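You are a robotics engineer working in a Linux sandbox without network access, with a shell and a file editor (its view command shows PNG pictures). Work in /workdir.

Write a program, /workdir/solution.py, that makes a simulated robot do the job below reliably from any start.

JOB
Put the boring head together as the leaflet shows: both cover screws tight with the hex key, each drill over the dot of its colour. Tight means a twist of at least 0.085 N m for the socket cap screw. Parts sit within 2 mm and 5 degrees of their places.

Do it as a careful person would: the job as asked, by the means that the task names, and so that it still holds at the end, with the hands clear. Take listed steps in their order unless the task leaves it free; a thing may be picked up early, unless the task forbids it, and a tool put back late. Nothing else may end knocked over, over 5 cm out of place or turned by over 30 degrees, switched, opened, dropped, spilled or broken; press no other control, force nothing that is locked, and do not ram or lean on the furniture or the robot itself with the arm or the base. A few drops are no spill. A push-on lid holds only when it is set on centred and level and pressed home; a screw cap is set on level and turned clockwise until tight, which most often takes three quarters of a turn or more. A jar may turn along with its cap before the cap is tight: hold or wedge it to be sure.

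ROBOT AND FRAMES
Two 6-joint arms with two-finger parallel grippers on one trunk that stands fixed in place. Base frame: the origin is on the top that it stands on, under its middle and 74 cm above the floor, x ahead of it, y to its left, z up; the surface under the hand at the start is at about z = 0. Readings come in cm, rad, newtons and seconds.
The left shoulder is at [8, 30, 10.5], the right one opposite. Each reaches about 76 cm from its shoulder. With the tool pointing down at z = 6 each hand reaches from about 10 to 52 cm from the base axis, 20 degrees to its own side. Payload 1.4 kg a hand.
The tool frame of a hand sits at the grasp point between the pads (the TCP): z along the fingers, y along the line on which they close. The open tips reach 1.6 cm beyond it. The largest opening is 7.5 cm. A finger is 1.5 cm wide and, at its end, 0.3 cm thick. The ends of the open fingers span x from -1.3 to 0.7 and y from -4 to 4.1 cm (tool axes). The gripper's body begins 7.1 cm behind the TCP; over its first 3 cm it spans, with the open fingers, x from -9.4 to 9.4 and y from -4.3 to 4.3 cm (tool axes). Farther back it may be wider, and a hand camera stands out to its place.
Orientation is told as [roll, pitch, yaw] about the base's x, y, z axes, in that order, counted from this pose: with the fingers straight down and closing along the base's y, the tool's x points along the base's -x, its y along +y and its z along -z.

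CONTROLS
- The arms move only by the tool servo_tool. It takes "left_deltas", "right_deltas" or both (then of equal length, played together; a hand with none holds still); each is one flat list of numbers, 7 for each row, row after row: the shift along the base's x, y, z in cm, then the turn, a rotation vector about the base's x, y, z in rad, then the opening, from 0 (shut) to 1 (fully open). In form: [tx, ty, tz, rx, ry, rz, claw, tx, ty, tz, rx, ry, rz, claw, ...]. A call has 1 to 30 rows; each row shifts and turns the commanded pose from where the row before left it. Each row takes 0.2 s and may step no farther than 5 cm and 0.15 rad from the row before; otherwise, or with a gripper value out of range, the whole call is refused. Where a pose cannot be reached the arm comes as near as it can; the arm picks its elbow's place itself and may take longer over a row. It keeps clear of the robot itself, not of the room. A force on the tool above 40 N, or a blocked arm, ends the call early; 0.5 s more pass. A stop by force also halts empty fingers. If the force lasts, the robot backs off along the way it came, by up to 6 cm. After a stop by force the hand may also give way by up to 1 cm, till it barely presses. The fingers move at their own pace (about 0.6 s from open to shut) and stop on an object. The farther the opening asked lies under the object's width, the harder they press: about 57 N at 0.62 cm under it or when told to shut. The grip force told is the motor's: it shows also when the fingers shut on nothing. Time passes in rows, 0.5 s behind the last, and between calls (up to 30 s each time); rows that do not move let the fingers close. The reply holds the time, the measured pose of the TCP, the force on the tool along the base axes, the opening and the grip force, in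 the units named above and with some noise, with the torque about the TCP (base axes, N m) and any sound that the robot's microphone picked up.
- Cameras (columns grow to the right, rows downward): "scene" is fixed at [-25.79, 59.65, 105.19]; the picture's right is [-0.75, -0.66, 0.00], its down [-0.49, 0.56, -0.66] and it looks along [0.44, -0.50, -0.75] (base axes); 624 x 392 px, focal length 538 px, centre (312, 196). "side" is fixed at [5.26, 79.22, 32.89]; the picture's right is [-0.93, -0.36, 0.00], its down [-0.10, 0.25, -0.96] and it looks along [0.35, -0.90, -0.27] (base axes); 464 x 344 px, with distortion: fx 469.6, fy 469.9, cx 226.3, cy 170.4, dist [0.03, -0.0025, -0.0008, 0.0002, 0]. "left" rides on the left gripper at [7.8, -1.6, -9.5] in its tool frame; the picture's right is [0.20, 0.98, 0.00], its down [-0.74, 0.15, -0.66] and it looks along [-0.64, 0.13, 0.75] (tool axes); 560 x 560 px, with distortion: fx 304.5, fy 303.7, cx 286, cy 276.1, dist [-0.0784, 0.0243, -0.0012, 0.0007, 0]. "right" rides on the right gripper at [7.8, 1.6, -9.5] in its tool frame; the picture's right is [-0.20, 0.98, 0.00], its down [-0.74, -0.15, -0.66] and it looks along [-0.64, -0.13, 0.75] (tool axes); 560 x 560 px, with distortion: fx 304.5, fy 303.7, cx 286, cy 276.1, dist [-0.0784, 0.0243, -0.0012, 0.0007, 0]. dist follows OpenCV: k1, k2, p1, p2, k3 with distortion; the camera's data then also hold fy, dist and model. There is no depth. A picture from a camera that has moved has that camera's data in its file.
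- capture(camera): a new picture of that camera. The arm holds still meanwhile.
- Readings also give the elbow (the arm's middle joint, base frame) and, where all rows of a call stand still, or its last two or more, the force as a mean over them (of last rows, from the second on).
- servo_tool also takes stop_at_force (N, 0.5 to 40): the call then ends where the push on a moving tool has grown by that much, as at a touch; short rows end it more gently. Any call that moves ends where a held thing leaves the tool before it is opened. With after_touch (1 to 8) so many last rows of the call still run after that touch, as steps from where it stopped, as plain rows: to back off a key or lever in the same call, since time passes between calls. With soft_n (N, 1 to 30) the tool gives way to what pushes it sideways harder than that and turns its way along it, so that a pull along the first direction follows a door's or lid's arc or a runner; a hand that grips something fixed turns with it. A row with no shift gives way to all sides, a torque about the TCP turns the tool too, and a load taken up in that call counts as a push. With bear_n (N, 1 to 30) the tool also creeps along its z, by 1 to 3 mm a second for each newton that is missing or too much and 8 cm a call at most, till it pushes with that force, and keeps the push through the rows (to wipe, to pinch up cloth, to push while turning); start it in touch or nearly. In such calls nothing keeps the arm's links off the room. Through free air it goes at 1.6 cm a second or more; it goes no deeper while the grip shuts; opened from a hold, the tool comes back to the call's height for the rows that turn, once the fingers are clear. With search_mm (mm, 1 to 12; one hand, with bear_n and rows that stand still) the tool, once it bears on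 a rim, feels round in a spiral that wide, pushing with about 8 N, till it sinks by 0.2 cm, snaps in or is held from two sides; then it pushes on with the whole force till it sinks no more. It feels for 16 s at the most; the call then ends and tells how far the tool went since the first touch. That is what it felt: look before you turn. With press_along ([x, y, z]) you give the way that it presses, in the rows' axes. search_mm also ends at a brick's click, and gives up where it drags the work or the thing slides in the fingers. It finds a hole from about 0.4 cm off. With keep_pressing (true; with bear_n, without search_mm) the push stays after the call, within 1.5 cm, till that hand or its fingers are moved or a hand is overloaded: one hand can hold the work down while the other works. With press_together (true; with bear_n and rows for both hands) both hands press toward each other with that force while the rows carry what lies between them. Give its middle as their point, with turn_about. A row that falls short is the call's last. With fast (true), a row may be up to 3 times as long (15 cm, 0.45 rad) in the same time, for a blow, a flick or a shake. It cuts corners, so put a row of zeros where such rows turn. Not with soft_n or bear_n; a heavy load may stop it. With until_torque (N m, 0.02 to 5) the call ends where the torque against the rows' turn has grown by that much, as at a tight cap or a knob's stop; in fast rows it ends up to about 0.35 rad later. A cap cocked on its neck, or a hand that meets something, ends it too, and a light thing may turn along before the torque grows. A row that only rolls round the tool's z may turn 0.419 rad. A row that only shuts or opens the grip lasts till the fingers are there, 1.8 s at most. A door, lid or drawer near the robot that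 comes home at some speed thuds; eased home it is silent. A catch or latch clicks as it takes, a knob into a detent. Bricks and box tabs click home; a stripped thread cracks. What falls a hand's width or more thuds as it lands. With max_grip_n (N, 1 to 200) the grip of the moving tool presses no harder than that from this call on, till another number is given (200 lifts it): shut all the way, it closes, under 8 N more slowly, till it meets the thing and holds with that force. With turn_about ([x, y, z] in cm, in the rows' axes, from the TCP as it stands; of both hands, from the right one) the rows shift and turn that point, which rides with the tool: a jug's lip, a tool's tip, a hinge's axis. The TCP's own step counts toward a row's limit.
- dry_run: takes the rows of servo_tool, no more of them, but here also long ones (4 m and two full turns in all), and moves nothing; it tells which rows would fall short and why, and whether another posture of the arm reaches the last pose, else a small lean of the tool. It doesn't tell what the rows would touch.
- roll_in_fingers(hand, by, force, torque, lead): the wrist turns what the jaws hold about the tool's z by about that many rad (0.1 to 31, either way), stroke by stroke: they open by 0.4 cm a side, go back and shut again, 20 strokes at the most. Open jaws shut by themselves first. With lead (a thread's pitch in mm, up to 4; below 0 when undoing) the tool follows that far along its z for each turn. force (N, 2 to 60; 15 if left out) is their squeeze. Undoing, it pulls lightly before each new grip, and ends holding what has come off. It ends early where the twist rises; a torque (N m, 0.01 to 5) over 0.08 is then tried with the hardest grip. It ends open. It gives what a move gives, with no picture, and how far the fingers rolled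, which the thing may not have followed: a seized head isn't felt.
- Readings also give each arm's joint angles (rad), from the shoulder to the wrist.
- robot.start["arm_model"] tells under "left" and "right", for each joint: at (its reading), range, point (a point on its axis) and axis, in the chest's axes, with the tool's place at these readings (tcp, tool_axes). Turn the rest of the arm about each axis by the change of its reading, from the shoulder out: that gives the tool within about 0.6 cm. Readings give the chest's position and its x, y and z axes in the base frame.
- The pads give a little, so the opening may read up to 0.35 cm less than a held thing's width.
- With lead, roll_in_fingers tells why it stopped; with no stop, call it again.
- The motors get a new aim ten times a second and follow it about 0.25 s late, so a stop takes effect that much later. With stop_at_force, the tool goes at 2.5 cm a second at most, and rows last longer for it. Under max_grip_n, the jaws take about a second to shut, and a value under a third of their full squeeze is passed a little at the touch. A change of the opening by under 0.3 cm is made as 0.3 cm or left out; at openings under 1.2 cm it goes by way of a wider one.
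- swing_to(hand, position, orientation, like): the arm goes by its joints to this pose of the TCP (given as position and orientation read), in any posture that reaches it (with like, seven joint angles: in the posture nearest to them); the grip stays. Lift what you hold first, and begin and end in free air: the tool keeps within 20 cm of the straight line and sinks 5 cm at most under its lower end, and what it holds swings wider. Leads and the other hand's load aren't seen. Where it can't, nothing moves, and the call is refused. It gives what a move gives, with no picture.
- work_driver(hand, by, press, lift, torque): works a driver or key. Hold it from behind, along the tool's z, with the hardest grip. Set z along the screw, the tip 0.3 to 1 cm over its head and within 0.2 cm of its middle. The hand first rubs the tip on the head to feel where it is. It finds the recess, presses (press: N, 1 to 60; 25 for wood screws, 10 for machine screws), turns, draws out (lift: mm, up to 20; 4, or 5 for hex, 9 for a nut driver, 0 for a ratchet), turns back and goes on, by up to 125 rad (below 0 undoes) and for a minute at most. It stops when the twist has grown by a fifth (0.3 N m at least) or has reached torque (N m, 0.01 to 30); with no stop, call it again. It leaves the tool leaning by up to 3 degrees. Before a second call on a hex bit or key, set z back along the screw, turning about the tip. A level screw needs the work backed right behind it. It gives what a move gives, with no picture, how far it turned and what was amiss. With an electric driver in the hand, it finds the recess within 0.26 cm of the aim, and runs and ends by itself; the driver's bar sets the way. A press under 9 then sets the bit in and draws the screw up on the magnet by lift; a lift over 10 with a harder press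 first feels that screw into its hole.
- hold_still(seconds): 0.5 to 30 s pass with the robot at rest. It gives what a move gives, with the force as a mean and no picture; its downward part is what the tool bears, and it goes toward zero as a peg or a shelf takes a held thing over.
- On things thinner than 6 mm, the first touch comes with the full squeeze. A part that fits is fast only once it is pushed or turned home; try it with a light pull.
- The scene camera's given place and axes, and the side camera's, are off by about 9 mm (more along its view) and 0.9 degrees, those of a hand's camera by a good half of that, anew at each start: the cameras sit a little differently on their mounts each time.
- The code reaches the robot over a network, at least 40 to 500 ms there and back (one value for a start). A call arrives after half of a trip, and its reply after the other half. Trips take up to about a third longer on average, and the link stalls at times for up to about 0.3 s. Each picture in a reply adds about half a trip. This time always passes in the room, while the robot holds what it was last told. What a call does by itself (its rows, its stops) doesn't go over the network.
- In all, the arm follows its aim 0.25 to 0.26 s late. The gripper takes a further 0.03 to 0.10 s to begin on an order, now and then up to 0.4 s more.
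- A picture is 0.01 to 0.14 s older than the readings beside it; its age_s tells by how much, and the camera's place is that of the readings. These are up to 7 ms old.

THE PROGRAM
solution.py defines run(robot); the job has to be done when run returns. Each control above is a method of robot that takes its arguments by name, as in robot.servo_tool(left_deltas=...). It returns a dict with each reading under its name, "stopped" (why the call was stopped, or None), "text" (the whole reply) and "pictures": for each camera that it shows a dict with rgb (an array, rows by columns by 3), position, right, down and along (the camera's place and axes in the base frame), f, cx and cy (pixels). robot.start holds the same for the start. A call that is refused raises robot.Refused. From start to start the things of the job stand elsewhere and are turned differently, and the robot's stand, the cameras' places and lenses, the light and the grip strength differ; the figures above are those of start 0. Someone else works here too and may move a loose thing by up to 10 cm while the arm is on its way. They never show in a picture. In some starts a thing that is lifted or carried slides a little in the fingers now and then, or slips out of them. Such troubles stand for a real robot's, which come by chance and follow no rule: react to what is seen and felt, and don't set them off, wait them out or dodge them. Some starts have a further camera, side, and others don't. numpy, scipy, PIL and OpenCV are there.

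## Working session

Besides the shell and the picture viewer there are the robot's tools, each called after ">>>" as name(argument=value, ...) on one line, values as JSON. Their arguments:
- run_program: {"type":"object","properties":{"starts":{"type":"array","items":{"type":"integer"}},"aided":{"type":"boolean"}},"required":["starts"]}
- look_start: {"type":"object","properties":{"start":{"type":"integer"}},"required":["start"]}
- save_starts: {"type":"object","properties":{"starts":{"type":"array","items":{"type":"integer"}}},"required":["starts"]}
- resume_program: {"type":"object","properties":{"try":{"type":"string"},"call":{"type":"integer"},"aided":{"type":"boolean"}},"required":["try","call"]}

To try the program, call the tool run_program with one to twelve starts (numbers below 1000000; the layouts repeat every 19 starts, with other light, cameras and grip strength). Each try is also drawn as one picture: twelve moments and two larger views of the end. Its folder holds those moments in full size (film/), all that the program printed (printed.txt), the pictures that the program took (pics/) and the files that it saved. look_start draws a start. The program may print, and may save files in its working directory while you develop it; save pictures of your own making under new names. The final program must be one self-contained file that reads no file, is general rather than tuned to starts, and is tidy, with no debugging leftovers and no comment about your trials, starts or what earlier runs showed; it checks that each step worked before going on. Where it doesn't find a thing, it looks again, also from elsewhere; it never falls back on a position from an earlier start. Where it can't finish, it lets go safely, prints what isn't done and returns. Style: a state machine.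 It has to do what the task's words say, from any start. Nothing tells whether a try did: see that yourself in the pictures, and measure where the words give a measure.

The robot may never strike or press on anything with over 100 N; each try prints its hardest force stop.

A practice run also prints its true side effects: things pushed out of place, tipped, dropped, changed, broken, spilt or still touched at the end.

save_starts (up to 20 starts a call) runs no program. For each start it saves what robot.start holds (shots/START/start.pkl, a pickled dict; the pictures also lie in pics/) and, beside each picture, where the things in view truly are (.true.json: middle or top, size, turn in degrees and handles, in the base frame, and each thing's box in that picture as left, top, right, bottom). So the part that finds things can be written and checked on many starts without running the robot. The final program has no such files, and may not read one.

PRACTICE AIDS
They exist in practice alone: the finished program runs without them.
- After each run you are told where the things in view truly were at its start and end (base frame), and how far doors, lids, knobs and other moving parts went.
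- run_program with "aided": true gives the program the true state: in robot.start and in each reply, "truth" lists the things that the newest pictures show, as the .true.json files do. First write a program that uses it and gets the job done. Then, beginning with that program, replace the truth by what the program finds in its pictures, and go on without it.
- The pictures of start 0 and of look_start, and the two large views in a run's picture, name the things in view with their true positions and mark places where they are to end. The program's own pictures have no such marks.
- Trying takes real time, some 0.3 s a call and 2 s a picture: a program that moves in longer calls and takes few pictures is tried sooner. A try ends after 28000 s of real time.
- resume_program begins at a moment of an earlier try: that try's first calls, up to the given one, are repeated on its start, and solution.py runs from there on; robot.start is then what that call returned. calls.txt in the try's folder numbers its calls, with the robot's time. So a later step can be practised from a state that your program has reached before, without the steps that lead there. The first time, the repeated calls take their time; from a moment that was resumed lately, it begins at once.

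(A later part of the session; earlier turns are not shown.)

```bash
cd /workdir; wc -l src/*.py dev/*.py; cat src/a_geometry.py src/b_arm.py
```

```text
   117 src/a_geometry.py
   128 src/b_arm.py
   353 src/c_vision.py
   288 src/d_things.py
   138 src/e_hand.py
   168 src/f_planning.py
   370 src/g_bench.py
   178 src/h_carrying.py
   139 src/i_key.py
   270 src/j_job.py
    39 dev/ba0.py
    24 dev/calib0.py
    20 dev/col.py
    23 dev/core.py
     9 dev/crop.py
    76 dev/dims.py
    36 dev/dims2.py
    27 dev/dims3.py
    11 dev/dims4.py
    18 dev/e1.py
    40 dev/e2.py
    31 dev/e3.py
    88 dev/e4.py
     9 dev/ed.py
     8 dev/fake.py
    42 dev/fing.py
    15 dev/fr.py
    33 dev/grip0.py
   109 dev/harness.py
    10 dev/k.py
    78 dev/kin.py
    15 dev/leaf.py
    10 dev/mont.py
     7 dev/ov.py
    50 dev/plan0.py
    11 dev/rep.py
     5 dev/show.py
    10 dev/stats.py
    34 dev/stock.py
    18 dev/strip.py
    19 dev/t1.py
     9 dev/t2.py
    13 dev/t3.py
    17 dev/t4.py
    16 dev/t5.py
     9 dev/tr.py
    23 dev/walk.py
  3161 total
import math
from dataclasses import dataclass, replace
from enum import Enum, auto
from functools import cache, cached_property
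from typing import Callable

import cv2
import numpy as np
from scipy.spatial import ConvexHull
from scipy.spatial.transform import Rotation

# ---------------------------------------------------------------------------
# Poses: 4 x 4 matrices or stacks of them, in cm and rad
# ---------------------------------------------------------------------------

UP = np.array([0.0, 0.0, 1.0])


def about(axis, a):
    a = np.asarray(a, float)
    i, j = (axis + 1) % 3, (axis + 2) % 3
    T = np.zeros(a.shape + (4, 4))
    T[..., axis, axis] = T[..., 3, 3] = 1
    T[..., i, i] = T[..., j, j] = np.cos(a)
    T[..., j, i], T[..., i, j] = np.sin(a), -np.sin(a)
    return T


def rx(a):
    return about(0, a)


def ry(a):
    return about(1, a)


def rz(a):
    return about(2, a)


def shift(x=0.0, y=0.0, z=0.0):
    T = rz(np.zeros(np.broadcast(x, y, z).shape))
    T[..., 0, 3], T[..., 1, 3], T[..., 2, 3] = x, y, z
    return T


def shift_by(vector):
    return shift(*np.moveaxis(np.asarray(vector, float), -1, 0))


def turn_by(vector):
    vector = np.array(vector, float)
    T = rz(np.zeros(vector.shape[:-1]))
    T[..., :3, :3] = Rotation.from_rotvec(vector.reshape(-1, 3)).as_matrix().reshape(vector.shape + (3,))
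    return T


def rotvec(T):
    return Rotation.from_matrix(T[..., :3, :3].reshape(-1, 3, 3)).as_rotvec().reshape(T.shape[:-2] + (3,))


def inv(T):
    return np.linalg.inv(T)


def apply(T, points):
    points = np.asarray(points, float)
    if points.ndim == 1:
        return T[..., :3, :3] @ points + T[..., :3, 3]
    return points @ np.swapaxes(T[..., :3, :3], -1, -2) + T[..., None, :3, 3]


def norm(v):
    return np.linalg.norm(v, axis=-1)


def unit(v):
    return v / (norm(v)[..., None] + 1e-12)


def angle(a, b):
    return np.arccos(np.clip((unit(a) * unit(b)).sum(-1), -1, 1))


def tilt_of(T):
    return float(angle(T[:3, 2], UP))


def heading_of(T):
    """The direction toward which the z axis of a pose is tilted."""
    return math.atan2(T[1, 2], T[0, 2])


def yaw_of(T):
    return math.atan2(T[1, 0], T[0, 0])


def turn_onto(a, b):
    """The smallest rotation that takes the direction a to the direction b."""
    return turn_by(unit(np.cross(a, b)) * angle(a, b))


def twisted(T, twist, pivot):
    """T shifted by twist[:3] and turned by twist[3:] about the point pivot."""
    return shift_by(pivot + twist[..., :3]) @ turn_by(twist[..., 3:]) @ shift_by(-pivot) @ T


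def difference(A, B):
    """The twist about the origin of the pose B that takes it to the pose A."""
    return np.concatenate([A[..., :3, 3] - B[..., :3, 3], rotvec(A @ inv(B))], -1)


def spreads(shifts, turns, frame=np.eye(4)):
    """Twists along and about the axes of a frame, as columns, each one standard deviation long."""
    return np.kron(np.eye(2), frame[:3, :3]) * np.r_[np.broadcast_to(shifts, 3), np.broadcast_to(turns, 3)]


# ---------------------------------------------------------------------------
# The arms: kinematics in the frame of the first joint, and their errors
# ---------------------------------------------------------------------------

SHOULDERS = {"left": shift(6.0, 30.0, 10.51), "right": shift(6.0, -30.0, 10.51)}
SHOULDER_OFFSET, UPPER_ARM, FOREARM, FOREARM_BEND, WRIST_LINK = 2.0, 26.4, 25.23, 0.24, 7.4
WRIST_IN_TOOL = np.array([-4.4, 0.0, -16.62])
JOINTS_LOW = np.array([-2.5, -1.536, 0.45, -1.536, -1.536, -2.059])
JOINTS_HIGH = np.array([2.5, 2.059, 3.054, 1.536, 1.536, 2.059])
DOWN = ry(math.pi)


def wrist_frame(q):
    upper = q[..., 1]
    fore = upper + q[..., 2] - FOREARM_BEND
    pitch = upper + q[..., 2] + q[..., 3] - math.pi
    out = SHOULDER_OFFSET + UPPER_ARM * np.sin(upper) + FOREARM * np.sin(fore) - WRIST_LINK * np.sin(pitch)
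    up = UPPER_ARM * np.cos(upper) + FOREARM * np.cos(fore) - WRIST_LINK * np.cos(pitch)
    return rz(q[..., 0]) @ shift(out, 0, up) @ ry(pitch)


def forward(q):
    return wrist_frame(q) @ rx(q[..., 4]) @ rz(q[..., 5]) @ DOWN @ shift_by(-WRIST_IN_TOOL)


def inverse(T):
    """The joint angles for tool poses. Out of reach, the elbow comes out straight, beyond its range."""
    wrist = apply(T, WRIST_IN_TOOL)
    azimuth = np.arctan2(wrist[..., 1], wrist[..., 0])
    M = rz(-azimuth) @ T @ DOWN
    pitch = np.arctan2(M[..., 0, 2], M[..., 2, 2])
    out = norm(wrist[..., :2]) - SHOULDER_OFFSET + WRIST_LINK * np.sin(pitch)
    up = wrist[..., 2] + WRIST_LINK * np.cos(pitch)
    elbow = np.arccos(np.clip((out ** 2 + up ** 2 - UPPER_ARM ** 2 - FOREARM ** 2) / (2 * UPPER_ARM * FOREARM), -1, 1))
    upper = np.arctan2(out, up) - np.arctan2(FOREARM * np.sin(elbow), UPPER_ARM + FOREARM * np.cos(elbow))
    elbow = elbow + FOREARM_BEND
    return np.stack([azimuth, upper, elbow, pitch + math.pi - upper - elbow,
                     -np.arcsin(np.clip(M[..., 1, 2], -1, 1)), np.arctan2(M[..., 1, 0], M[..., 1, 1])], -1)


def joint_margin(q):
    return np.minimum(q - JOINTS_LOW, JOINTS_HIGH - q).min(-1)


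class Calibration:
    """Where a tool truly is in the kit's frame for the joint angles read, learnt from the pictures of its camera."""

    BASE, TOOL, OFFSET, GAIN, SAG, PLAY = (slice(6 * k, 6 * k + 6) for k in range(6))
    SPREAD = np.r_[2.0, 2.0, 1.0, 0.02, 0.02, 0.03, [0.15] * 3, [0.01] * 3, 0.02, 0.03, 0.03, 0.05, 0.05, 0.05,
                   [0.012] * 6, [0.01] * 6, [0.002] * 6]
    MIDDLE = np.array([0.0, 0.5, 1.5, 0.9, 0.0, 0.0])
    UNEXPLAINED = 0.0012

    def __init__(self, shoulder, mount):
        self.shoulder, self.mount = shoulder, mount
        self.values, self.covariance = np.zeros(36), np.diag(self.SPREAD ** 2)
        self.sights = []
        self.last_joints, self.last_error = np.zeros(6), np.zeros(6)

    def joint_error(self, q, ways, values):
        """Offsets, gains, bending under the arm's weight, and play, which goes by the ways the joints last moved."""
        upper, fore, pitch = np.moveaxis(np.cumsum(q[..., 1:4], -1), -1, 0)
        levers = np.stack([np.sin(upper), np.sin(fore - FOREARM_BEND), np.sin(pitch)], -1)
        sag = values[..., self.SAG] * levers[..., [0, 1, 2, 1, 2, 2]]
        bends = np.stack([0 * sag[..., 0], sag[..., :3].sum(-1), sag[..., 3:5].sum(-1), sag[..., 5]] + [0 * sag[..., 0]] * 2, -1)
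        return values[..., self.OFFSET] + values[..., self.GAIN] * (q - self.MIDDLE) + bends + values[..., self.PLAY] * ways

    def local_error(self, q):
        return self.last_error * np.exp(-((q - self.last_joints) ** 2).sum(-1, keepdims=True) / 0.5 ** 2)

    def ends(self, values):
        base, tool = values[..., self.BASE], values[..., self.TOOL]
        return self.shoulder @ shift_by(base[..., :3]) @ turn_by(base[..., 3:]), shift_by(tool[..., :3]) @ turn_by(tool[..., 3:])

    def tool(self, q, ways=0.0):
        base, tip = self.ends(self.values)
        return base @ forward(q + self.joint_error(q, ways, self.values) + self.local_error(q)) @ tip

    def wrist(self, q):
        return self.ends(self.values)[0] @ wrist_frame(q + self.joint_error(q, 0.0, self.values))

    def joints(self, T, ways=0.0):
        """The joint angles to be read with the tool at T."""
        base, tip = self.ends(self.values)
        q = true = inverse(inv(base) @ T @ inv(tip))
        for _ in range(3):
            q = true - self.joint_error(q, ways, self.values) - self.local_error(q)
        return q

    def cameras(self, q, ways):
        """The camera poses for rows of joint angles, and their Jacobians by the values."""
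        values = (self.values + np.vstack([np.zeros(36), np.eye(36) * 1e-4]))[:, None]
        base, tip = self.ends(values)
        poses = base @ forward(q + self.joint_error(q, ways, values)) @ tip @ self.mount
        return poses[0], difference(poses[1:], poses[0]).transpose(1, 2, 0) / 1e-4

    def scatter(self, J):
        by_joints = J[..., self.OFFSET] * self.UNEXPLAINED
        return by_joints @ np.swapaxes(by_joints, -1, -2) + spreads(0.02, 0.0005) ** 2

    def uncertainty(self, q, ways):
        J = self.cameras(q[None], ways[None])[1][0]
        return J @ self.covariance @ J.T + self.scatter(J)

    def carry_over(self, T):
        """Keeps what was learnt when the kit has slid, so that T takes its old frame to the new one."""
        self.shoulder = T @ self.shoulder
        self.sights = [(q, ways, T @ camera, covariance) for q, ways, camera, covariance in self.sights]

    def learn(self, q, ways, camera, covariance):
        self.sights.append((q, ways, camera, covariance))
        joints, ways, seen, noise = (np.array(column) for column in zip(*self.sights))
        for _ in range(3 if len(self.sights) < 5 else 2):
            poses, J = self.cameras(joints, ways)
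            gaps = difference(seen, poses)
            weights = inv(noise + self.scatter(J))
            if len(self.sights) >= 5:
                weights /= np.maximum(1, np.einsum("ni,nij,nj->n", gaps, weights, gaps) / 15)[:, None, None]
            weighted = np.swapaxes(J, 1, 2) @ weights
            self.covariance = inv((weighted @ J).sum(0) + np.diag(self.SPREAD ** -2))
            step = self.covariance @ (np.einsum("nij,nj->i", weighted, gaps) - self.values / self.SPREAD ** 2)
            self.values = self.values + step
        by_joints = J[-1][:, self.OFFSET]
        self.last_joints = q
        self.last_error = np.linalg.solve(by_joints.T @ inv(covariance) @ by_joints + np.eye(6) / 0.003 ** 2,
                                          by_joints.T @ inv(covariance) @ (gaps[-1] - J[-1] @ step))
```

```bash
cd /workdir; cat src/c_vision.py
```

```text
# ---------------------------------------------------------------------------
# Vision: shapes of boxes and rods, fitted to the edges and colours of pictures
# ---------------------------------------------------------------------------

MAT, WOOD, GREEN, BRASS, RED, BLACK, STEEL, WHITE, HOLE, YELLOW, FINGER, BACKGROUND, DOT, UNKNOWN = range(14)

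# Mean and spread of log(red / blue), log greenness and log brightness, with the mat's tint taken out.
COLOURS = {
    MAT: ((-0.52, 0.00, 0.0), (0.11, 0.05, 0.45)),
    WOOD: ((0.46, 0.00, 0.4), (0.17, 0.06, 0.60)),
    GREEN: ((0.03, 0.28, 0.0), (0.16, 0.09, 0.70)),
    BRASS: ((1.10, 0.30, -0.1), (0.42, 0.17, 0.70)),
    RED: ((1.10, -0.65, -0.4), (0.45, 0.25, 0.60)),
    BLACK: ((-0.15, 0.00, -1.3), (0.33, 0.08, 0.36)),
    STEEL: ((-0.03, 0.00, -0.1), (0.20, 0.06, 0.75)),
    WHITE: ((0.02, 0.00, 0.4), (0.14, 0.06, 0.50)),
    HOLE: ((0.10, 0.00, -1.0), (0.40, 0.12, 0.80)),
    YELLOW: ((1.60, 0.65, 0.2), (0.50, 0.22, 0.50)),
    FINGER: ((0.08, 0.00, -0.8), (0.16, 0.06, 0.42)),
}
QUARTER_TURN = np.array([[0.0, 1.0], [-1.0, 0.0]])
BORDER = 30
FAR = 1e4
BACKDROP_SIZE = 50      # a solid larger than this is backdrop: its edges aren't used


class Picture:
    """A camera's picture without its distortion, with a likelihood map for each material."""

    def __init__(self, data, usual_tint=None):
        rows, cols = data["rgb"].shape[:2]
        self.f = float(data["f"])
        self.centre = np.array([data["cx"], data["cy"]], float) + BORDER
        given = np.array([[data["f"], 0, data["cx"]], [0, data.get("fy", data["f"]), data["cy"]], [0, 0, 1]], float)
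        plain = np.array([[self.f, 0, self.centre[0]], [0, self.f, self.centre[1]], [0, 0, 1]])
        size = (cols + 2 * BORDER, rows + 2 * BORDER)
        mx, my = cv2.initUndistortRectifyMap(given, np.array(data.get("dist", np.zeros(5)), float), None, plain, size, cv2.CV_32FC1)
        self.rgb = cv2.remap(data["rgb"].astype(np.float32), mx - 0.5, my - 0.5, cv2.INTER_CUBIC, borderMode=cv2.BORDER_REPLICATE).clip(0, 255)
        # How far each pixel sees: nothing outside the frame, and no farther than the fingers where they are in the way.
        self.sight = np.where((mx > 2) & (my > 2) & (mx < cols - 2) & (my < rows - 2), FAR, 0).astype(np.float32)
        axes = np.array([data["right"], data["down"], data["along"]]).T
        self.pose = shift_by(data["position"]) @ turn_by(rotvec(axes))
        self.trusted = False    # whether the pose is good enough to measure things by
        self.classify(usual_tint)

    def classify(self, usual_tint):
        """Takes the tint from the mat where enough of it shows, and rates every pixel for each material."""
        r, g, b = cv2.split(np.log(cv2.GaussianBlur(self.rgb, (0, 0), 0.7) + 12))
        colour = np.array([r - b, g - (r + b) / 2, (r + g + b) / 3])
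        coarse = colour[:, ::4, ::4][:, self.sight[::4, ::4] > 0]
        mat = coarse[:, (coarse[0] < -0.3) & (abs(coarse[1]) < 0.15) & (coarse[2] > 4.0)]
        if mat.shape[1] > (20 if usual_tint is None else 300):
            self.tint = np.median(mat, 1) - COLOURS[MAT][0]
        else:
            self.tint = np.array([0, 0, 4.8]) if usual_tint is None else usual_tint
        self.likelihood = np.full((UNKNOWN + 1,) + r.shape, 0.5, np.float32)
        for material, (mean, spread) in COLOURS.items():
            off = 1 + sum(np.square((c - float(m)) / s) for c, m, s in zip(colour, mean + self.tint, spread)) / 8
            self.likelihood[material] = 1 / (off * off * off)
        self.likelihood[BACKGROUND] = np.square(np.square(1 - self.likelihood[FINGER]))
        self.likelihood[DOT] = np.maximum(self.likelihood[RED], self.likelihood[BLACK])

    @property
    def eye(self):
        return self.pose[:3, 3]

    def project(self, points):
        local = apply(inv(self.pose), points)
        return local[..., :2] / np.maximum(local[..., 2:], 1e-3) * self.f + self.centre

    def rays(self, pixels):
        flat = (np.asarray(pixels, float) - self.centre) / self.f
        return unit(np.concatenate([flat, np.ones(flat.shape[:-1] + (1,))], -1)) @ self.pose[:3, :3].T

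    def on_plane(self, pixels, height):
        rays = self.rays(pixels)
        return self.eye + rays * ((height - self.eye[2]) / np.minimum(rays[..., 2], -1e-3))[..., None]

    def index(self, pixels):
        rows, cols = self.sight.shape
        return np.rint(pixels[..., 1].clip(0, rows - 1)).astype(int), np.rint(pixels[..., 0].clip(0, cols - 1)).astype(int)

    def shows(self, pixels, distance):
        return self.sight[self.index(pixels)] > distance

    def rate(self, pixels, materials):
        return self.likelihood[(materials,) + self.index(pixels)]


def box(x, y, z, material):
    ranges = np.array([x, y, z], float)
    return False, shift(*ranges.mean(1)), np.diff(ranges)[:, 0] / 2, material


def rod(radius, z0, z1, material):
    return True, shift(z=(z0 + z1) / 2), np.array([radius, radius, (z1 - z0) / 2]), material


def disc(radius, centre, material, facing=np.eye(4), layer=1):
    """A round mark or the mouth of a hole, lying on a face."""
    return True, shift(*centre) @ facing, np.array([radius, radius, 0.002 * layer]), material


def rounded_box(half, radius, material):
    """A box about the origin, with rods for its rounded edges."""
    solids, inner = [box(*[(0.3 * radius - h, h - 0.3 * radius) for h in half], material)], np.array(half) - radius
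    for axis, facing in enumerate((ry(math.pi / 2), rx(math.pi / 2), np.eye(4))):
        for signs in ((0, 1, 1), (0, 1, -1), (0, -1, 1), (0, -1, -1)):
            solids.append((True, shift_by(inner * np.roll(signs, axis)) @ facing, np.array([radius, radius, inner[axis]]), material))
    return solids


class Shape:
    """Boxes and rods in one frame: casts rays at them and lists points along their edges."""

    def __init__(self, solids):
        self.solids = solids
        self.round = np.array([s[0] for s in solids])
        self.frames = np.array([s[1] for s in solids])
        self.sizes = np.array([s[2] for s in solids])
        self.materials = np.array([s[3] for s in solids] + [UNKNOWN])

    def placed(self, T):
        return [(kind, T @ frame, size, material) for kind, frame, size, material in self.solids]

    def cast(self, origin, rays):
        """For each ray: the distance to the first solid, that solid (-1 for none) and its face."""
        R = self.frames[:, :3, :3]
        o = np.einsum("mi,mij->mj", origin - self.frames[:, :3, 3], R)[:, :, None].astype(np.float32)
        d = (R.transpose(0, 2, 1) @ rays.T).astype(np.float32)
        d[abs(d) < 1e-7] = 1e-7
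        half = self.sizes[:, :, None].astype(np.float32) / abs(d)
        enter, leave = -o / d - half, -o / d + half
        k = self.round
        a = d[k, 0] ** 2 + d[k, 1] ** 2
        middle = -(o[k, 0] * d[k, 0] + o[k, 1] * d[k, 1]) / a
        chord = (self.sizes[k, :1] ** 2 - (o[k, 0] + middle * d[k, 0]) ** 2 - (o[k, 1] + middle * d[k, 1]) ** 2) / a
        chord = np.sign(chord) * np.sqrt(abs(chord))
        enter[k, 0] = enter[k, 1] = middle - chord
        leave[k, 0] = leave[k, 1] = middle + chord
        first = enter.max(1)
        first[(first > leave.min(1)) | (first < 0)] = FAR
        solid, each = first.argmin(0), np.arange(len(rays))
        distance = first[solid, each]
        return distance, np.where(distance < FAR, solid, -1), enter[solid, :, each].argmax(1)

    def heights(self, places):
        """How high the solids reach over places, given by rows that begin with x and y."""
        eye = UP * FAR / 2
        rays = unit(np.c_[places[:, :2], np.zeros(len(places))] - eye)
        return (eye[2] + rays[:, 2] * self.cast(eye, rays)[0]).clip(0)

    def distance(self, points, limit):
        """How far points are from the nearest solid, up to a limit; below zero inside it."""
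        flat = points.reshape(-1, 3)
        nearest = np.full(len(flat), float(limit))
        x, y, z = np.ascontiguousarray(flat.T)
        for is_round, frame, size, _ in self.solids:
            if size.min() < 0.02:
                continue
            centre, reach = frame[:3, 3], abs(frame[:3, :3]) @ size + limit
            near = np.flatnonzero(abs(y - centre[1]) < reach[1])
            near = near[(abs(x[near] - centre[0]) < reach[0]) & (abs(z[near] - centre[2]) < reach[2])]
            if len(near):
                local = abs((flat[near] - centre) @ frame[:3, :3])
                if is_round:
                    local = np.c_[np.hypot(local[:, 0], local[:, 1]), local[:, 2]]
                beyond = local - size[-local.shape[1]:]
                nearest[near] = np.minimum(nearest[near], norm(np.maximum(beyond, 0)) + np.minimum(beyond.max(1), 0))
        return nearest.reshape(points.shape[:-1])

    @cached_property
    def fixed_edges(self):
        """Rows of a point on an edge, in units of its solid's size, the edge's tangent and the solid's number."""
        rows = []
        for k, (is_round, _, size, _) in enumerate(self.solids):
            if is_round:
                a = np.linspace(0, 2 * math.pi, int(np.clip(size[0] * 45, 16, 60)), endpoint=False)
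                for end in (1, -1)[: 1 + (size[2] > 0.02)]:
                    rows.append(np.c_[np.cos(a), np.sin(a), a * 0 + end, -np.sin(a), np.cos(a), a * 0, a * 0 + k])
            elif size.max() < BACKDROP_SIZE:
                for axis in range(3):
                    count = int(min(size[axis] * 2 / 0.3, 90))
                    for u, v in ((1, 1), (1, -1), (-1, 1), (-1, -1)) * (count > 0):
                        row = np.zeros((count, 7))
                        row[:, axis] = (np.arange(count) + 0.5) * 2 / count - 1
                        row[:, (axis + 1) % 3], row[:, (axis + 2) % 3], row[:, 3 + axis], row[:, 6] = u, v, 1, k
                        rows.append(row)
        return np.vstack(rows)

    @cached_property
    def outline(self):
        return self.place_rows(self.fixed_edges)[0]

    def place_rows(self, rows):
        k = rows[:, 6].astype(int)
        R = self.frames[k, :3, :3]
        return np.einsum("nij,nj->ni", R, rows[:, :3] * self.sizes[k]) + self.frames[k, :3, 3], np.einsum("nij,nj->ni", R, rows[:, 3:6])

    def edges(self, eye):
        """Points on the edges and on the rods' outlines as seen from eye, with their tangents."""
        rows = [self.fixed_edges]
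        for k in np.flatnonzero(self.round & (self.sizes[:, 2] > 0.1)):
            x, y, _ = apply(inv(self.frames[k]), eye)
            if math.hypot(x, y) > self.sizes[k, 0]:
                count = max(2, int(self.sizes[k, 2] * 2 / 0.09))
                z = (np.arange(count) + 0.5) * 2 / count - 1
                for side in (-1, 1):
                    a = math.atan2(y, x) + side * math.acos(self.sizes[k, 0] / math.hypot(x, y))
                    rows.append(np.c_[z * 0 + math.cos(a), z * 0 + math.sin(a), z, z * 0, z * 0, z * 0 + 1, z * 0 + k])
        return self.place_rows(np.vstack(rows))

    def visible_edges(self, picture, T, others):
        """The edge points that stand out clearly in a picture, their normals there and the materials on their two sides."""
        eye = picture.eye
        points, tangents = self.edges(apply(inv(T), eye))
        world = apply(T, points)
        pixels, depth = picture.project(world), norm(world - eye)
        along = picture.project(world + 0.01 * tangents @ T[:3, :3].T) - pixels
        keep = np.flatnonzero(picture.shows(pixels, depth) & (norm(along) > 0.02))
        scene = Shape(self.placed(T) + list(others))
        keep = keep[scene.cast(eye, unit(world[keep] - eye))[0] > depth[keep] - 0.04]
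        across = unit(along[keep]) @ QUARTER_TURN
        probes = pixels[keep] + np.array([-2.2, -0.4, 0.4, 2.2])[:, None, None] * across
        distance, solid, face = (a.reshape(4, -1) for a in scene.cast(eye, picture.rays(probes.reshape(-1, 2))))
        material = np.where(picture.shows(probes, distance - 1), scene.materials[solid], FINGER)
        look = np.where(material == FINGER, -1, material * 3 + face * (material != YELLOW))
        step = abs(distance[1] - distance[2]) > 0.05 * depth[keep]
        clear = ((look[1] != look[2]) | step) & (look[0] == look[1]) & (look[2] == look[3])
        clear &= (material[1] != UNKNOWN) | (material[2] != UNKNOWN)
        clear &= picture.shows(probes[0], depth[keep]) & picture.shows(probes[3], depth[keep])
        return points[keep[clear]], across[clear], material[1:3, clear]


class EdgeMatches:
    """The edge points of a shape that a picture should show, each with the picture's edges near it."""

    def __init__(self, picture, shape, T, others, reach):
        self.picture = picture
        self.points, self.across, self.sides = shape.visible_edges(picture, T, others)
        self.pixels = picture.project(apply(T, self.points))
        if len(self.points):
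            self.search(reach)

    def search(self, reach):
        """Finds the steps in colour across each edge and rates them by the materials on their two sides."""
        picture = self.picture
        s = np.arange(-reach - 1.5, reach + 1.6, 0.5)
        line = self.pixels[:, None] + s[None, :, None] * self.across[:, None]
        along = self.across[:, None, ::-1] * [1, -1]
        profile = sum(cv2.remap(picture.rgb, (line + k * along).astype(np.float32), None, cv2.INTER_LINEAR) for k in (-1, 0, 1)) / 3
        profile = cv2.GaussianBlur(profile, (5, 1), 0.9)
        slope = norm(profile[:, 2:] - profile[:, :-2])
        before, peak, after = slope[:, :-2], slope[:, 1:-1], slope[:, 2:]
        self.offsets = s[2:-2] + 0.25 * (after - before) / np.maximum(2 * peak - before - after, 1e-3)
        line, side = line[:, 2:-2], 2.0 * self.across[:, None]
        fits = picture.rate(line - side, self.sides[0][:, None]) * picture.rate(line + side, self.sides[1][:, None])
        strength = peak ** 2 / (peak ** 2 + 12.0 ** 2)
        self.weights = ((peak > before) & (peak >= after) & picture.shows(line, 0)) * strength * fits / (fits + 0.02)
        self.offsets[self.weights == 0] = 0

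    def pull(self, T, sigma):
        """How far, in pixels, each point has to go to meet its edge, and how sure that is."""
        gone = ((self.picture.project(apply(T, self.points)) - self.pixels) * self.across).sum(1)
        gaps = self.offsets - gone[:, None]
        weights = self.weights * np.exp(-0.5 * (gaps / sigma) ** 2)
        total = weights.sum(1)
        return (weights * gaps).sum(1) / (total + 1e-9), total / (total + 0.15)

    def found(self, T):
        """How surely each point lies on an edge, allowing for a shape that is a little off from the real thing."""
        slack = 0.025 * self.picture.f / norm(apply(T, self.points) - self.picture.eye)
        return self.pull(T, np.hypot(0.6, slack)[:, None])[1]

    def jacobian(self, T, pivot):
        camera = self.picture.pose
        world = apply(T, self.points)
        local = apply(inv(camera), world)
        g = np.c_[self.across, -(self.across * local[:, :2]).sum(1) / local[:, 2]] * (self.picture.f / local[:, 2:])
        g = g @ camera[:3, :3].T
        return np.c_[g, np.cross(world - pivot, g)]


@dataclass
class Fit:
    pose: np.ndarray
    covariance: np.ndarray      # of a twist about the fit's pivot
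    support: float              # share of the expected edge points that were found
    count: int                  # number of expected edge points
    strain: float               # distance from the first guess, in its standard deviations
    matches: list

    @property
    def is_good(self):
        return self.count >= 12 and self.support > 0.46 + 0.8 / math.sqrt(self.count)

    @property
    def is_bad(self):
        return self.count >= 30 and self.support < 0.44


def fit_edges(shape, guess, freedom, pivot, pictures, others=(), sigmas=(4.0, 2.0, 1.0)):
    """Moves a shape until its edges lie on those of the pictures.

    The columns of freedom are the twists about pivot that it may make, each one standard deviation long.
    """
    x, T = np.zeros(freedom.shape[1]), guess
    information, matches = np.eye(len(x)), []
    for sigma in sigmas:
        matches = [EdgeMatches(p, shape, T, others, math.ceil(2.5 * sigma + 1)) for p in pictures]
        matches = [m for m in matches if len(m.points)]
        for _ in range(6):
            information, gradient = np.eye(len(x)), -x
            for m in matches:
                gaps, sure = m.pull(T, sigma)
                J = m.jacobian(T, pivot + (freedom @ x)[:3]) @ freedom
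                sure = sure / (sigma ** 2 * (0.5 + sure.sum() / 150))
                information = information + J.T @ (J * sure[:, None])
                gradient = gradient + J.T @ (gaps * sure)
            x = x + np.linalg.solve(information, gradient)
            T = twisted(guess, freedom @ x, pivot)
    sure = np.concatenate([m.found(T) for m in matches] + [np.zeros(0)])
    support = float(sure.sum() / max(len(sure), 1))
    return Fit(T, freedom @ np.linalg.inv(information) @ freedom.T, support, len(sure), norm(x), matches)


def fit_colours(shape, guess, freedom, pivot, picture, others=()):
    """Rough search for the pose at which the faces of a shape lie on their colours in a picture."""
    rows, cols = picture.sight.shape
    rays, eye = picture.rays(np.mgrid[-40:cols + 40:6, -40:rows + 40:6].reshape(2, -1).T), picture.eye
    scene = Shape(shape.placed(guess) + list(others))
    distance, solid, _ = scene.cast(eye, rays)
    keep = (solid < len(shape.solids)) & (scene.materials[solid] != UNKNOWN)
    points, materials = (eye + rays * distance[:, None])[keep], scene.materials[solid[keep]]
    if len(points) < 50:
        return guess
    random = np.random.default_rng(0)
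    keep = random.random(len(points)) < np.where(materials <= WOOD, 600, 250) / np.bincount(materials)[materials]
    points, materials = points[keep], materials[keep]
    rating = np.where(picture.sight < FAR, np.float32(-0.15), np.minimum(np.log((picture.likelihood + 0.03) * 5), 0))
    for layer in rating:
        layer[:] = cv2.GaussianBlur(layer, (0, 0), 2.0)
    mean, spread = np.zeros(freedom.shape[1]), np.eye(freedom.shape[1])
    for _ in range(16):
        trials = random.multivariate_normal(mean, spread, 400)
        pixels = picture.project(apply(twisted(np.eye(4), trials @ freedom.T, pivot), points))
        scores = rating[(materials,) + picture.index(pixels)].sum(1) - 1.5 * (trials ** 2).sum(1)
        best = trials[np.argsort(scores)[-50:]]
        spread = 0.85 * (best - mean).T @ (best - mean) / len(best) + 0.15 * spread
        mean = best.mean(0)
    return twisted(guess, freedom @ mean, pivot)
```

```bash
cd /workdir; cat src/d_things.py
```

```text
# ---------------------------------------------------------------------------
# The kit, in its own frame: the origin is on the table under the middle of the housing
# ---------------------------------------------------------------------------

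MAT_X, MAT_Y, MAT_TOP = (-16.0, 16.0), (-41.5, 38.4), 0.9
POCKET_FLOOR, BODY_TOP, COVER_THICKNESS = 3.14, 4.1, 0.8
BUSHINGS = [8.0 - 3.2 * k for k in range(6)]
SCREW_HOLES = [11.2, -11.2]
PIN_HOLE = -14.4
DOTS = np.array([(-2.9, y, 2.8) for y in BUSHINGS])
SPINDLE_RACK = [(x, y) for x in (-4.6, 2.0) for y in (18.6, 24.8, 31.0)]
DRILL_RACK = [(x, y) for x in (-3.0, 2.0) for y in (-23.0, -27.4, -31.8)]
SCREW_BLOCK = [(-10.0, 1.0), (-10.0, 5.5)]
PIN_BLOCK, KEY_BLOCK = (-10.0, -6.5), (10.5, -27.0)
COVER_STRIPS = shift(10.8, 0.0, 1.8)


def kit_shape():
    def block(at, half_x, half_y, top):
        return box((at[0] - half_x, at[0] + half_x), (at[1] - half_y, at[1] + half_y), (MAT_TOP, top), WOOD)

    solids = [
        box((-50, 40), (-70, 70), (-4, 0), WOOD),
        box(MAT_X, MAT_Y, (0, MAT_TOP), WOOD), box(MAT_X, MAT_Y, (MAT_TOP, MAT_TOP + 0.01), MAT),
        box((-3.76, 3.76), (-16.17, 13.13), (MAT_TOP, 1.4), GREEN), box((-1.58, 1.58), (-15.78, -12.6), (1.4, BODY_TOP), GREEN),
        box((-2.9, 2.9), (-12.6, 12.6), (1.4, POCKET_FLOOR), STEEL), box((-2.902, -2.9), (-10.03, 10.03), (1.87, 3.73), WHITE),
        block((-1.3, 24.8), 5.1, 8.0, 2.1), block((-0.5, -27.4), 3.8, 5.7, 2.5), block(KEY_BLOCK, 1.6, 1.6, 3.9),
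        block(PIN_BLOCK, 1.3, 1.3, 2.3), block((-10.0, 3.25), 1.3, 3.55, 2.1),
        disc(0.41, (0, PIN_HOLE, BODY_TOP), HOLE), disc(0.45, (*PIN_BLOCK, 2.3), HOLE)]
    for side in (-1, 1):
        solids += [box(sorted((1.9 * side, 2.9 * side)), (-12.6, 12.6), (POCKET_FLOOR, BODY_TOP), STEEL),
                   box((-1.9, 1.9), sorted((9.9 * side, 12.6 * side)), (POCKET_FLOOR, BODY_TOP), STEEL),
                   block((10.8, 6.4 * side), 3.3, 0.4, 1.8)]
    for y, dot in zip(BUSHINGS, DOTS):
        solids += [disc(0.75, (0, y, POCKET_FLOOR), BRASS), disc(0.48, (0, y, POCKET_FLOOR), HOLE, layer=2),
                   disc(0.69, dot, DOT, ry(math.pi / 2), layer=2)]
    solids += [disc(0.29, (0, y, BODY_TOP), HOLE) for y in SCREW_HOLES]
    solids += [disc(0.53, (*at, 2.1), HOLE) for at in SPINDLE_RACK] + [disc(0.33, (*at, 2.1), HOLE) for at in SCREW_BLOCK]
    return Shape(solids)


KIT = kit_shape()
LEAFLET = Shape([box((0, 0.4), (-24, 22), (0, 34), UNKNOWN)]).placed(shift(17.6) @ ry(0.45))
ROBOT_FEET = (Shape([rod(5.5, 0, 70, FINGER)]).solids
              + [solid for y in (-30, 30) for solid in Shape([rod(5.0, 0, 14, FINGER), box((-4, 4), (-10.5, 10.5), (0, 0.6), FINGER)]).placed(shift(6, y))])


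LEANS = np.radians(np.arange(-105, 106, 7.5))


@dataclass(eq=False)
class Grip:
    """A way to take a part between the fingers."""
    height: float       # where along its axis they take it
    width: float        # its width there
    pads: tuple         # the points between the fingers, as x and z of the tool, that may meet this place
    turns: tuple = (np.eye(4),)     # how the part may be turned, with the fingers closing along y
    leans: tuple = tuple(LEANS)     # how the tool may lean about that line
    spare: float = 1.2  # how much wider than the part the fingers open
    cost: float = 0.0

    @property
    def holds(self):
        """The poses that the part may have in the tool frame."""
        return np.array([shift(x, 0, z) @ DOWN @ ry(lean) @ turn @ shift(z=-self.height)
                         for lean in self.leans for x, z in self.pads for turn in self.turns])

    @property
    def opening(self):
        return min(self.width + self.spare, FULL_OPENING)


@dataclass(eq=False)
class Place:
    """A pose for a part, and how deep it then sits in a hole."""
    pose: np.ndarray
    depth: float = 0.0


@dataclass(eq=False)
class Kind:
    """A kind of part. Its frame has the origin at the middle of its foot and z up its axis, as it stands in its place."""
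    name: str
    count: int
    shape: Shape
    colour: int         # the material by which it is spotted
    places: list        # where it belongs in the head
    sockets: list       # where the racks hold it
    tilts: tuple        # the tilts of its axis at which it can rest on a flat top, the likeliest first
    stopover_tilts: tuple
    grips: list
    lift: float = 3.6   # how far straight up from a place the hand begins and ends
    is_round: bool = True

    def __post_init__(self):
        """Where there is little room, each grip can also be taken with the fingers barely open."""
        self.grips += [replace(grip, spare=0.5, cost=grip.cost + 2.5) for grip in self.grips]

    @cached_property
    def length(self):
        return float(self.shape.outline[:, 2].max())

    @property
    def middle(self):
        return UP * self.length / 2

    @cached_property
    def mark(self):
        """The middle of what shows its colour."""
        return self.shape.frames[self.shape.materials[:-1] == self.colour, :3, 3].mean(0)

    def resting(self, tilt, heading, place):
        """Its pose at rest on a top, with its middle over a place."""
        T = rz(heading) @ ry(tilt)
        middle = apply(T, self.middle)
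        return shift(place[0] - middle[0], place[1] - middle[1], place[2] - apply(T, self.shape.outline)[:, 2].min()) @ T

    def spins(self, T):
        """The pose T in each of the spins about its axis in which it looks the same and may be held."""
        if not self.is_round:
            return T @ rz(np.array([0, math.pi]))
        tilt = tilt_of(T)
        level = shift_by(T[:3, 3]) @ rz(heading_of(T)) @ ry(tilt)
        return level @ rz(np.arange(0, 2 * math.pi, math.pi / 12 if math.sin(tilt) < 0.3 else math.pi))

    def aligned(self, T, like):
        """The pose T, spun about its axis to come as near to the pose like as it can while it looks the same."""
        if self.is_round:
            return shift_by(T[:3, 3]) @ turn_onto(like[:3, 2], T[:3, 2]) @ shift_by(-like[:3, 3]) @ like
        return T if T[:3, 1] @ like[:3, 1] > 0 else T @ rz(math.pi)


def holes(spots, floor, top):
    return [Place(shift(*spot, floor), top - floor) for spot in spots]


def by_its_ends(length):
    """The grip for a part that lies along a wall."""
    turns = [rz(a) @ ry(math.pi / 2) for a in (math.pi / 2, -math.pi / 2)]
    return Grip(length / 2, length, ((0, 1.2), (0, 1.42)), turns, LEANS[8:21], spare=0.9, cost=3.0)


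def drill_kind(name, colour):
    shape = Shape([rod(0.49, 0, 2.55, STEEL), rod(0.34, 2.55, 5.25, colour), rod(0.39, 5.25, 5.45, STEEL), rod(0.08, 5.45, 5.7, STEEL)])
    return Kind(name, 3, shape, colour, DRILL_PLACES, holes(DRILL_RACK, 1.2, 2.5), tilts=(0, 1.6), stopover_tilts=(0, 1.6),
                grips=[Grip(4.4, 0.8, ((0, 0.3), (0, 1.15))), Grip(1.8, 0.98, ((0, 1.15),), cost=3.0), by_its_ends(5.7)])


DRILL_PLACES = holes([(0, y) for y in BUSHINGS], 5.3, 7.3)
TIGHT_SCREW_FOOT = 3.5
CROSSWISE = (rz(math.pi / 2),)
SCREW_PADS = ((0, 1.25), (0.3, 1.35), (-0.3, 1.35))
# Held by its handle, the key has its axis through the wrist's centre, so that the arm stays put while it turns the key.
HANDLE_GRIP = Grip(8.2, 1.35, ((-1.5, -2.5),), CROSSWISE, (0.2,), spare=2.0)

SPINDLE = Kind(
    "spindle", 6, Shape([rod(0.49, 0, 1.08, STEEL), rod(1.66, 1.08, 1.84, BRASS), rod(0.79, 1.84, 5.17, STEEL), disc(0.49, (0, 0, 5.17), HOLE)]),
    BRASS, holes([(0, y) for y in BUSHINGS[::-1]], 2.08, POCKET_FLOOR), holes(SPINDLE_RACK, 1.1, 2.1),
    tilts=(0, 0.78, 1.78), stopover_tilts=(0, 0.78, 1.78),
    grips=[Grip(3.9, 1.57, ((0, 0.3), (0, 0.9))), Grip(1.46, 3.3, ((0, 1.1),), cost=3.0), by_its_ends(5.17)])
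COVER = Kind(
    "cover", 1, Shape([box((-2.72, 2.72), (-12.5, 12.5), (0, COVER_THICKNESS), STEEL)]
                      + [disc(0.81, (0, y, COVER_THICKNESS), HOLE) for y in BUSHINGS] + [disc(0.3, (0, y, COVER_THICKNESS), HOLE) for y in SCREW_HOLES]),
    STEEL, [Place(shift(z=BODY_TOP), 3.15)], [Place(COVER_STRIPS)],
    tilts=(0,), stopover_tilts=(), grips=[Grip(0.45, 5.44, ((0, 1.25), (0.3, 1.25)), CROSSWISE, spare=2.0)], lift=4.0, is_round=False)
SCREW = Kind(
    "screw", 2, Shape([rod(0.275, 0.04, 1.4, BLACK), rod(0.47, 1.4, 1.97, BLACK)]),
    BLACK, holes([(0, y) for y in SCREW_HOLES[::-1]], 4.0, BODY_TOP + COVER_THICKNESS), holes(SCREW_BLOCK, 0.9, 2.1),
    tilts=(1.4, 0.7, math.pi), stopover_tilts=(1.4,),
    grips=[Grip(1.7, 1.0, SCREW_PADS), by_its_ends(2.0)])
KEY = Kind(
    "key", 1, Shape([rod(0.28, 0, 7.4, STEEL)] + Shape(rounded_box((0.8, 3.6, 0.8), 0.3, YELLOW)).placed(shift(z=8.2))),
    YELLOW, [], holes([KEY_BLOCK], 1.1, 3.9) + holes(SCREW_BLOCK, 0.9, 2.1),
    tilts=(1.5,), stopover_tilts=(), grips=[HANDLE_GRIP, Grip(5.5, 0.55, ((0, 1.1),), cost=3.0)], lift=5.8, is_round=False)
RED_DRILL, BLACK_DRILL = drill_kind("red drill", RED), drill_kind("black drill", BLACK)
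PIN = Kind(
    "index pin", 1, Shape([rod(0.375, 0, 1.83, BRASS), rod(0.68, 1.83, 3.45, BRASS), rod(0.22, 3.45, 4.9, BRASS)]),
    BRASS, holes([(0, PIN_HOLE)], 2.27, BODY_TOP), holes([PIN_BLOCK], 0.9, 2.3),
    tilts=(0, 1.42, 1.85), stopover_tilts=(0, 1.42),
    grips=[Grip(2.75, 1.36, ((0, 0.9), (0, 1.1))), Grip(4.3, 0.5, ((0, 1.1),), cost=2.0), by_its_ends(4.9)])
KINDS = (SPINDLE, COVER, SCREW, KEY, RED_DRILL, BLACK_DRILL, PIN)


@dataclass(eq=False)
class Part:
    kind: Kind
    pose: np.ndarray
    seen_from: float = math.inf     # the distance from which its pose was measured
    place: Place = None     # where it is seated in the head, once it is
    doubts: int = 0         # how many pictures in a row have not shown it there
    tight: bool = False

    @property
    def solids(self):
        return self.kind.shape.placed(self.pose)

    @property
    def middle(self):
        return apply(self.pose, self.kind.middle)

    def update(self, pose, seen_from):
        """Takes over a measured pose, and notes whether that is one of its places."""
        self.pose, self.seen_from, self.doubts, self.place = pose, seen_from, 0, None
        for place in self.kind.places:
            gaps = apply(pose, self.kind.shape.outline) - apply(self.kind.aligned(place.pose, pose), self.kind.shape.outline)
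            if seen_from < 30 and norm(gaps[:, :2]).mean() < 0.2 and -0.7 < gaps[:, 2].max() < 0.16:
                self.place = place


# ---------------------------------------------------------------------------
# The gripper, in the tool frame; a finger's y counts outward from its inner face
# ---------------------------------------------------------------------------

FULL_OPENING = 7.5
# Cross-sections of a finger from its tip to its root: z, x of its front and back edges, x of its ridge, and its thickness there.
FINGER_SECTIONS = ((1.6, 0.55, -0.48, 0.6, 0.26), (0.2, 0.7, -1.75, 0.6, 0.5), (-1.96, 0.95, -3.7, 0.6, 1.1),
                   (-3.6, 1.15, -6.0, 0.6, 1.85), (-5.3, 1.3, -10.5, 0.6, 3.0))
FINGER_OUTLINE = np.array([(-3.7, 0.13, -1.96), (-1.75, 0, 0.2), (-0.48, 0, 1.58), (0.53, 0.01, 1.6),
                           (0.61, 0.26, 1.6), (0.61, 0.75, -1.13), (0.61, 1.6, -3.18)])
FINGER_OUTLINE_POINTS = (20, 20, 10, 4, 30, 30)
FINGER_CORNERS = np.array([[(front, 0, z), (ridge, thick, z), (back, 0.15 + thick * 0.25, z), (back, 0, z)]
                           for z, front, back, ridge, thick in FINGER_SECTIONS])
WRIST_BALLS = np.array([(3.5, 0, 0, 4.0), (7.0, 0, 0, 4.0), (0, 0, 7.4, 5.0), (0, 0, 0, 4.5)])


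def both_fingers(points, width):
    points = points + (0, width / 2, 0)
    return np.array([points, points * (1, -1, 1)])


def finger_skin():
    """Points on a finger's surface, closer together toward its tip, each with the berth that it should be given."""
    rows = []
    for lower, upper, spacing in zip(FINGER_CORNERS, FINGER_CORNERS[1:], (0.45, 0.7, 1.0, 1.3)):
        for ring in np.linspace(lower, upper, math.ceil((lower[0, 2] - upper[0, 2]) / spacing), endpoint=False):
            for a, b in zip(ring, np.roll(ring, -1, 0)):
                rows.extend(np.linspace(a, b, math.ceil(norm(b - a) / spacing), endpoint=False))
    points = np.array(rows)
    return points, np.interp(-points[:, 2], (-1.6, 0, 5), (0, 0.08, 0.5))


FINGER_SKIN, FINGER_BERTH = finger_skin()


def gripper_balls(width, mount):
    """Balls, as rows of x, y, z and radius, that cover the fingers, the gripper's body and its camera."""
    fingers = np.c_[both_fingers(FINGER_SKIN, width).reshape(-1, 3), np.tile(FINGER_BERTH, 2)]
    rail = [(x, y, -6.6, 1.7) for x in np.linspace(-10, 0.3, 6) for y in np.linspace(-1, 1, 6) * max(4.3, width / 2 + 2)]
    motor = [(-4.4, 0, z, 3.8) for z in (-10, -13)]
    camera = [(*point, 2.1) for point in np.linspace((0, 0, -9.5), mount[:3, 3] + (0.7, 0, -0.8), 5)]
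    return np.vstack([fingers, rail, motor, camera])


def hide_behind_gripper(picture, width):
    """Shortens the sight of a picture, whose pose is in the tool frame, where the gripper is in the way."""
    rows, cols = picture.sight.shape
    rays = picture.rays(np.moveaxis(np.mgrid[0.5:rows:2, 0.5:cols:2][::-1], 0, -1)).astype(np.float32)
    sight = np.full(rays.shape[:2], FAR, np.float32)
    pieces = [both_fingers(FINGER_CORNERS[k:k + 2].reshape(-1, 3), width) for k in range(len(FINGER_CORNERS) - 1)]
    body = np.array([(x, y, z) for x in (-11, 1.4) for y in (-8, 8) for z in (-8, -5.0)])
    for corners in [finger for pair in pieces for finger in pair] + [body]:
        pixels = picture.project(corners) / 2
        (u0, v0), (u1, v1) = pixels.min(0).clip(0).astype(int), pixels.max(0).clip(0, FAR).astype(int) + 2
        planes = ConvexHull(corners).equations
        toward = rays[v0:v1, u0:u1] @ planes[:, :3].T + 1e-9
        meets = -(planes[:, :3] @ picture.eye + planes[:, 3]) / toward
        enter, leave = np.where(toward < 0, meets, 0).max(-1), np.where(toward > 0, meets, FAR).min(-1)
        sight[v0:v1, u0:u1] = np.minimum(sight[v0:v1, u0:u1], np.where(enter < leave, enter, FAR))
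    sight = cv2.resize(cv2.erode(sight, np.ones((3, 3))), (cols, rows), interpolation=cv2.INTER_NEAREST)
    picture.sight = np.minimum(picture.sight, sight)


class FingerOutline:
    """The edges of the two fingers that the hand's own camera sees against the background."""

    def __init__(self, width):
        steps = np.concatenate([k + (np.arange(n) + 0.5) / n for k, n in enumerate(FINGER_OUTLINE_POINTS)])
        k = steps.astype(int)
        tangents = FINGER_OUTLINE[k + 1] - FINGER_OUTLINE[k]
        self.points = both_fingers(FINGER_OUTLINE[k] + tangents * (steps - k)[:, None], width).reshape(-1, 3)
        self.tangents = np.vstack([tangents, tangents * (-1, 1, -1)])

    def visible_edges(self, picture, T, others):
        world = apply(T, self.points)
        along = picture.project(world + 0.01 * self.tangents @ T[:3, :3].T) - picture.project(world)
        return self.points, unit(along) @ QUARTER_TURN, np.array([[BACKGROUND], [FINGER]]).repeat(len(world), 1)
```

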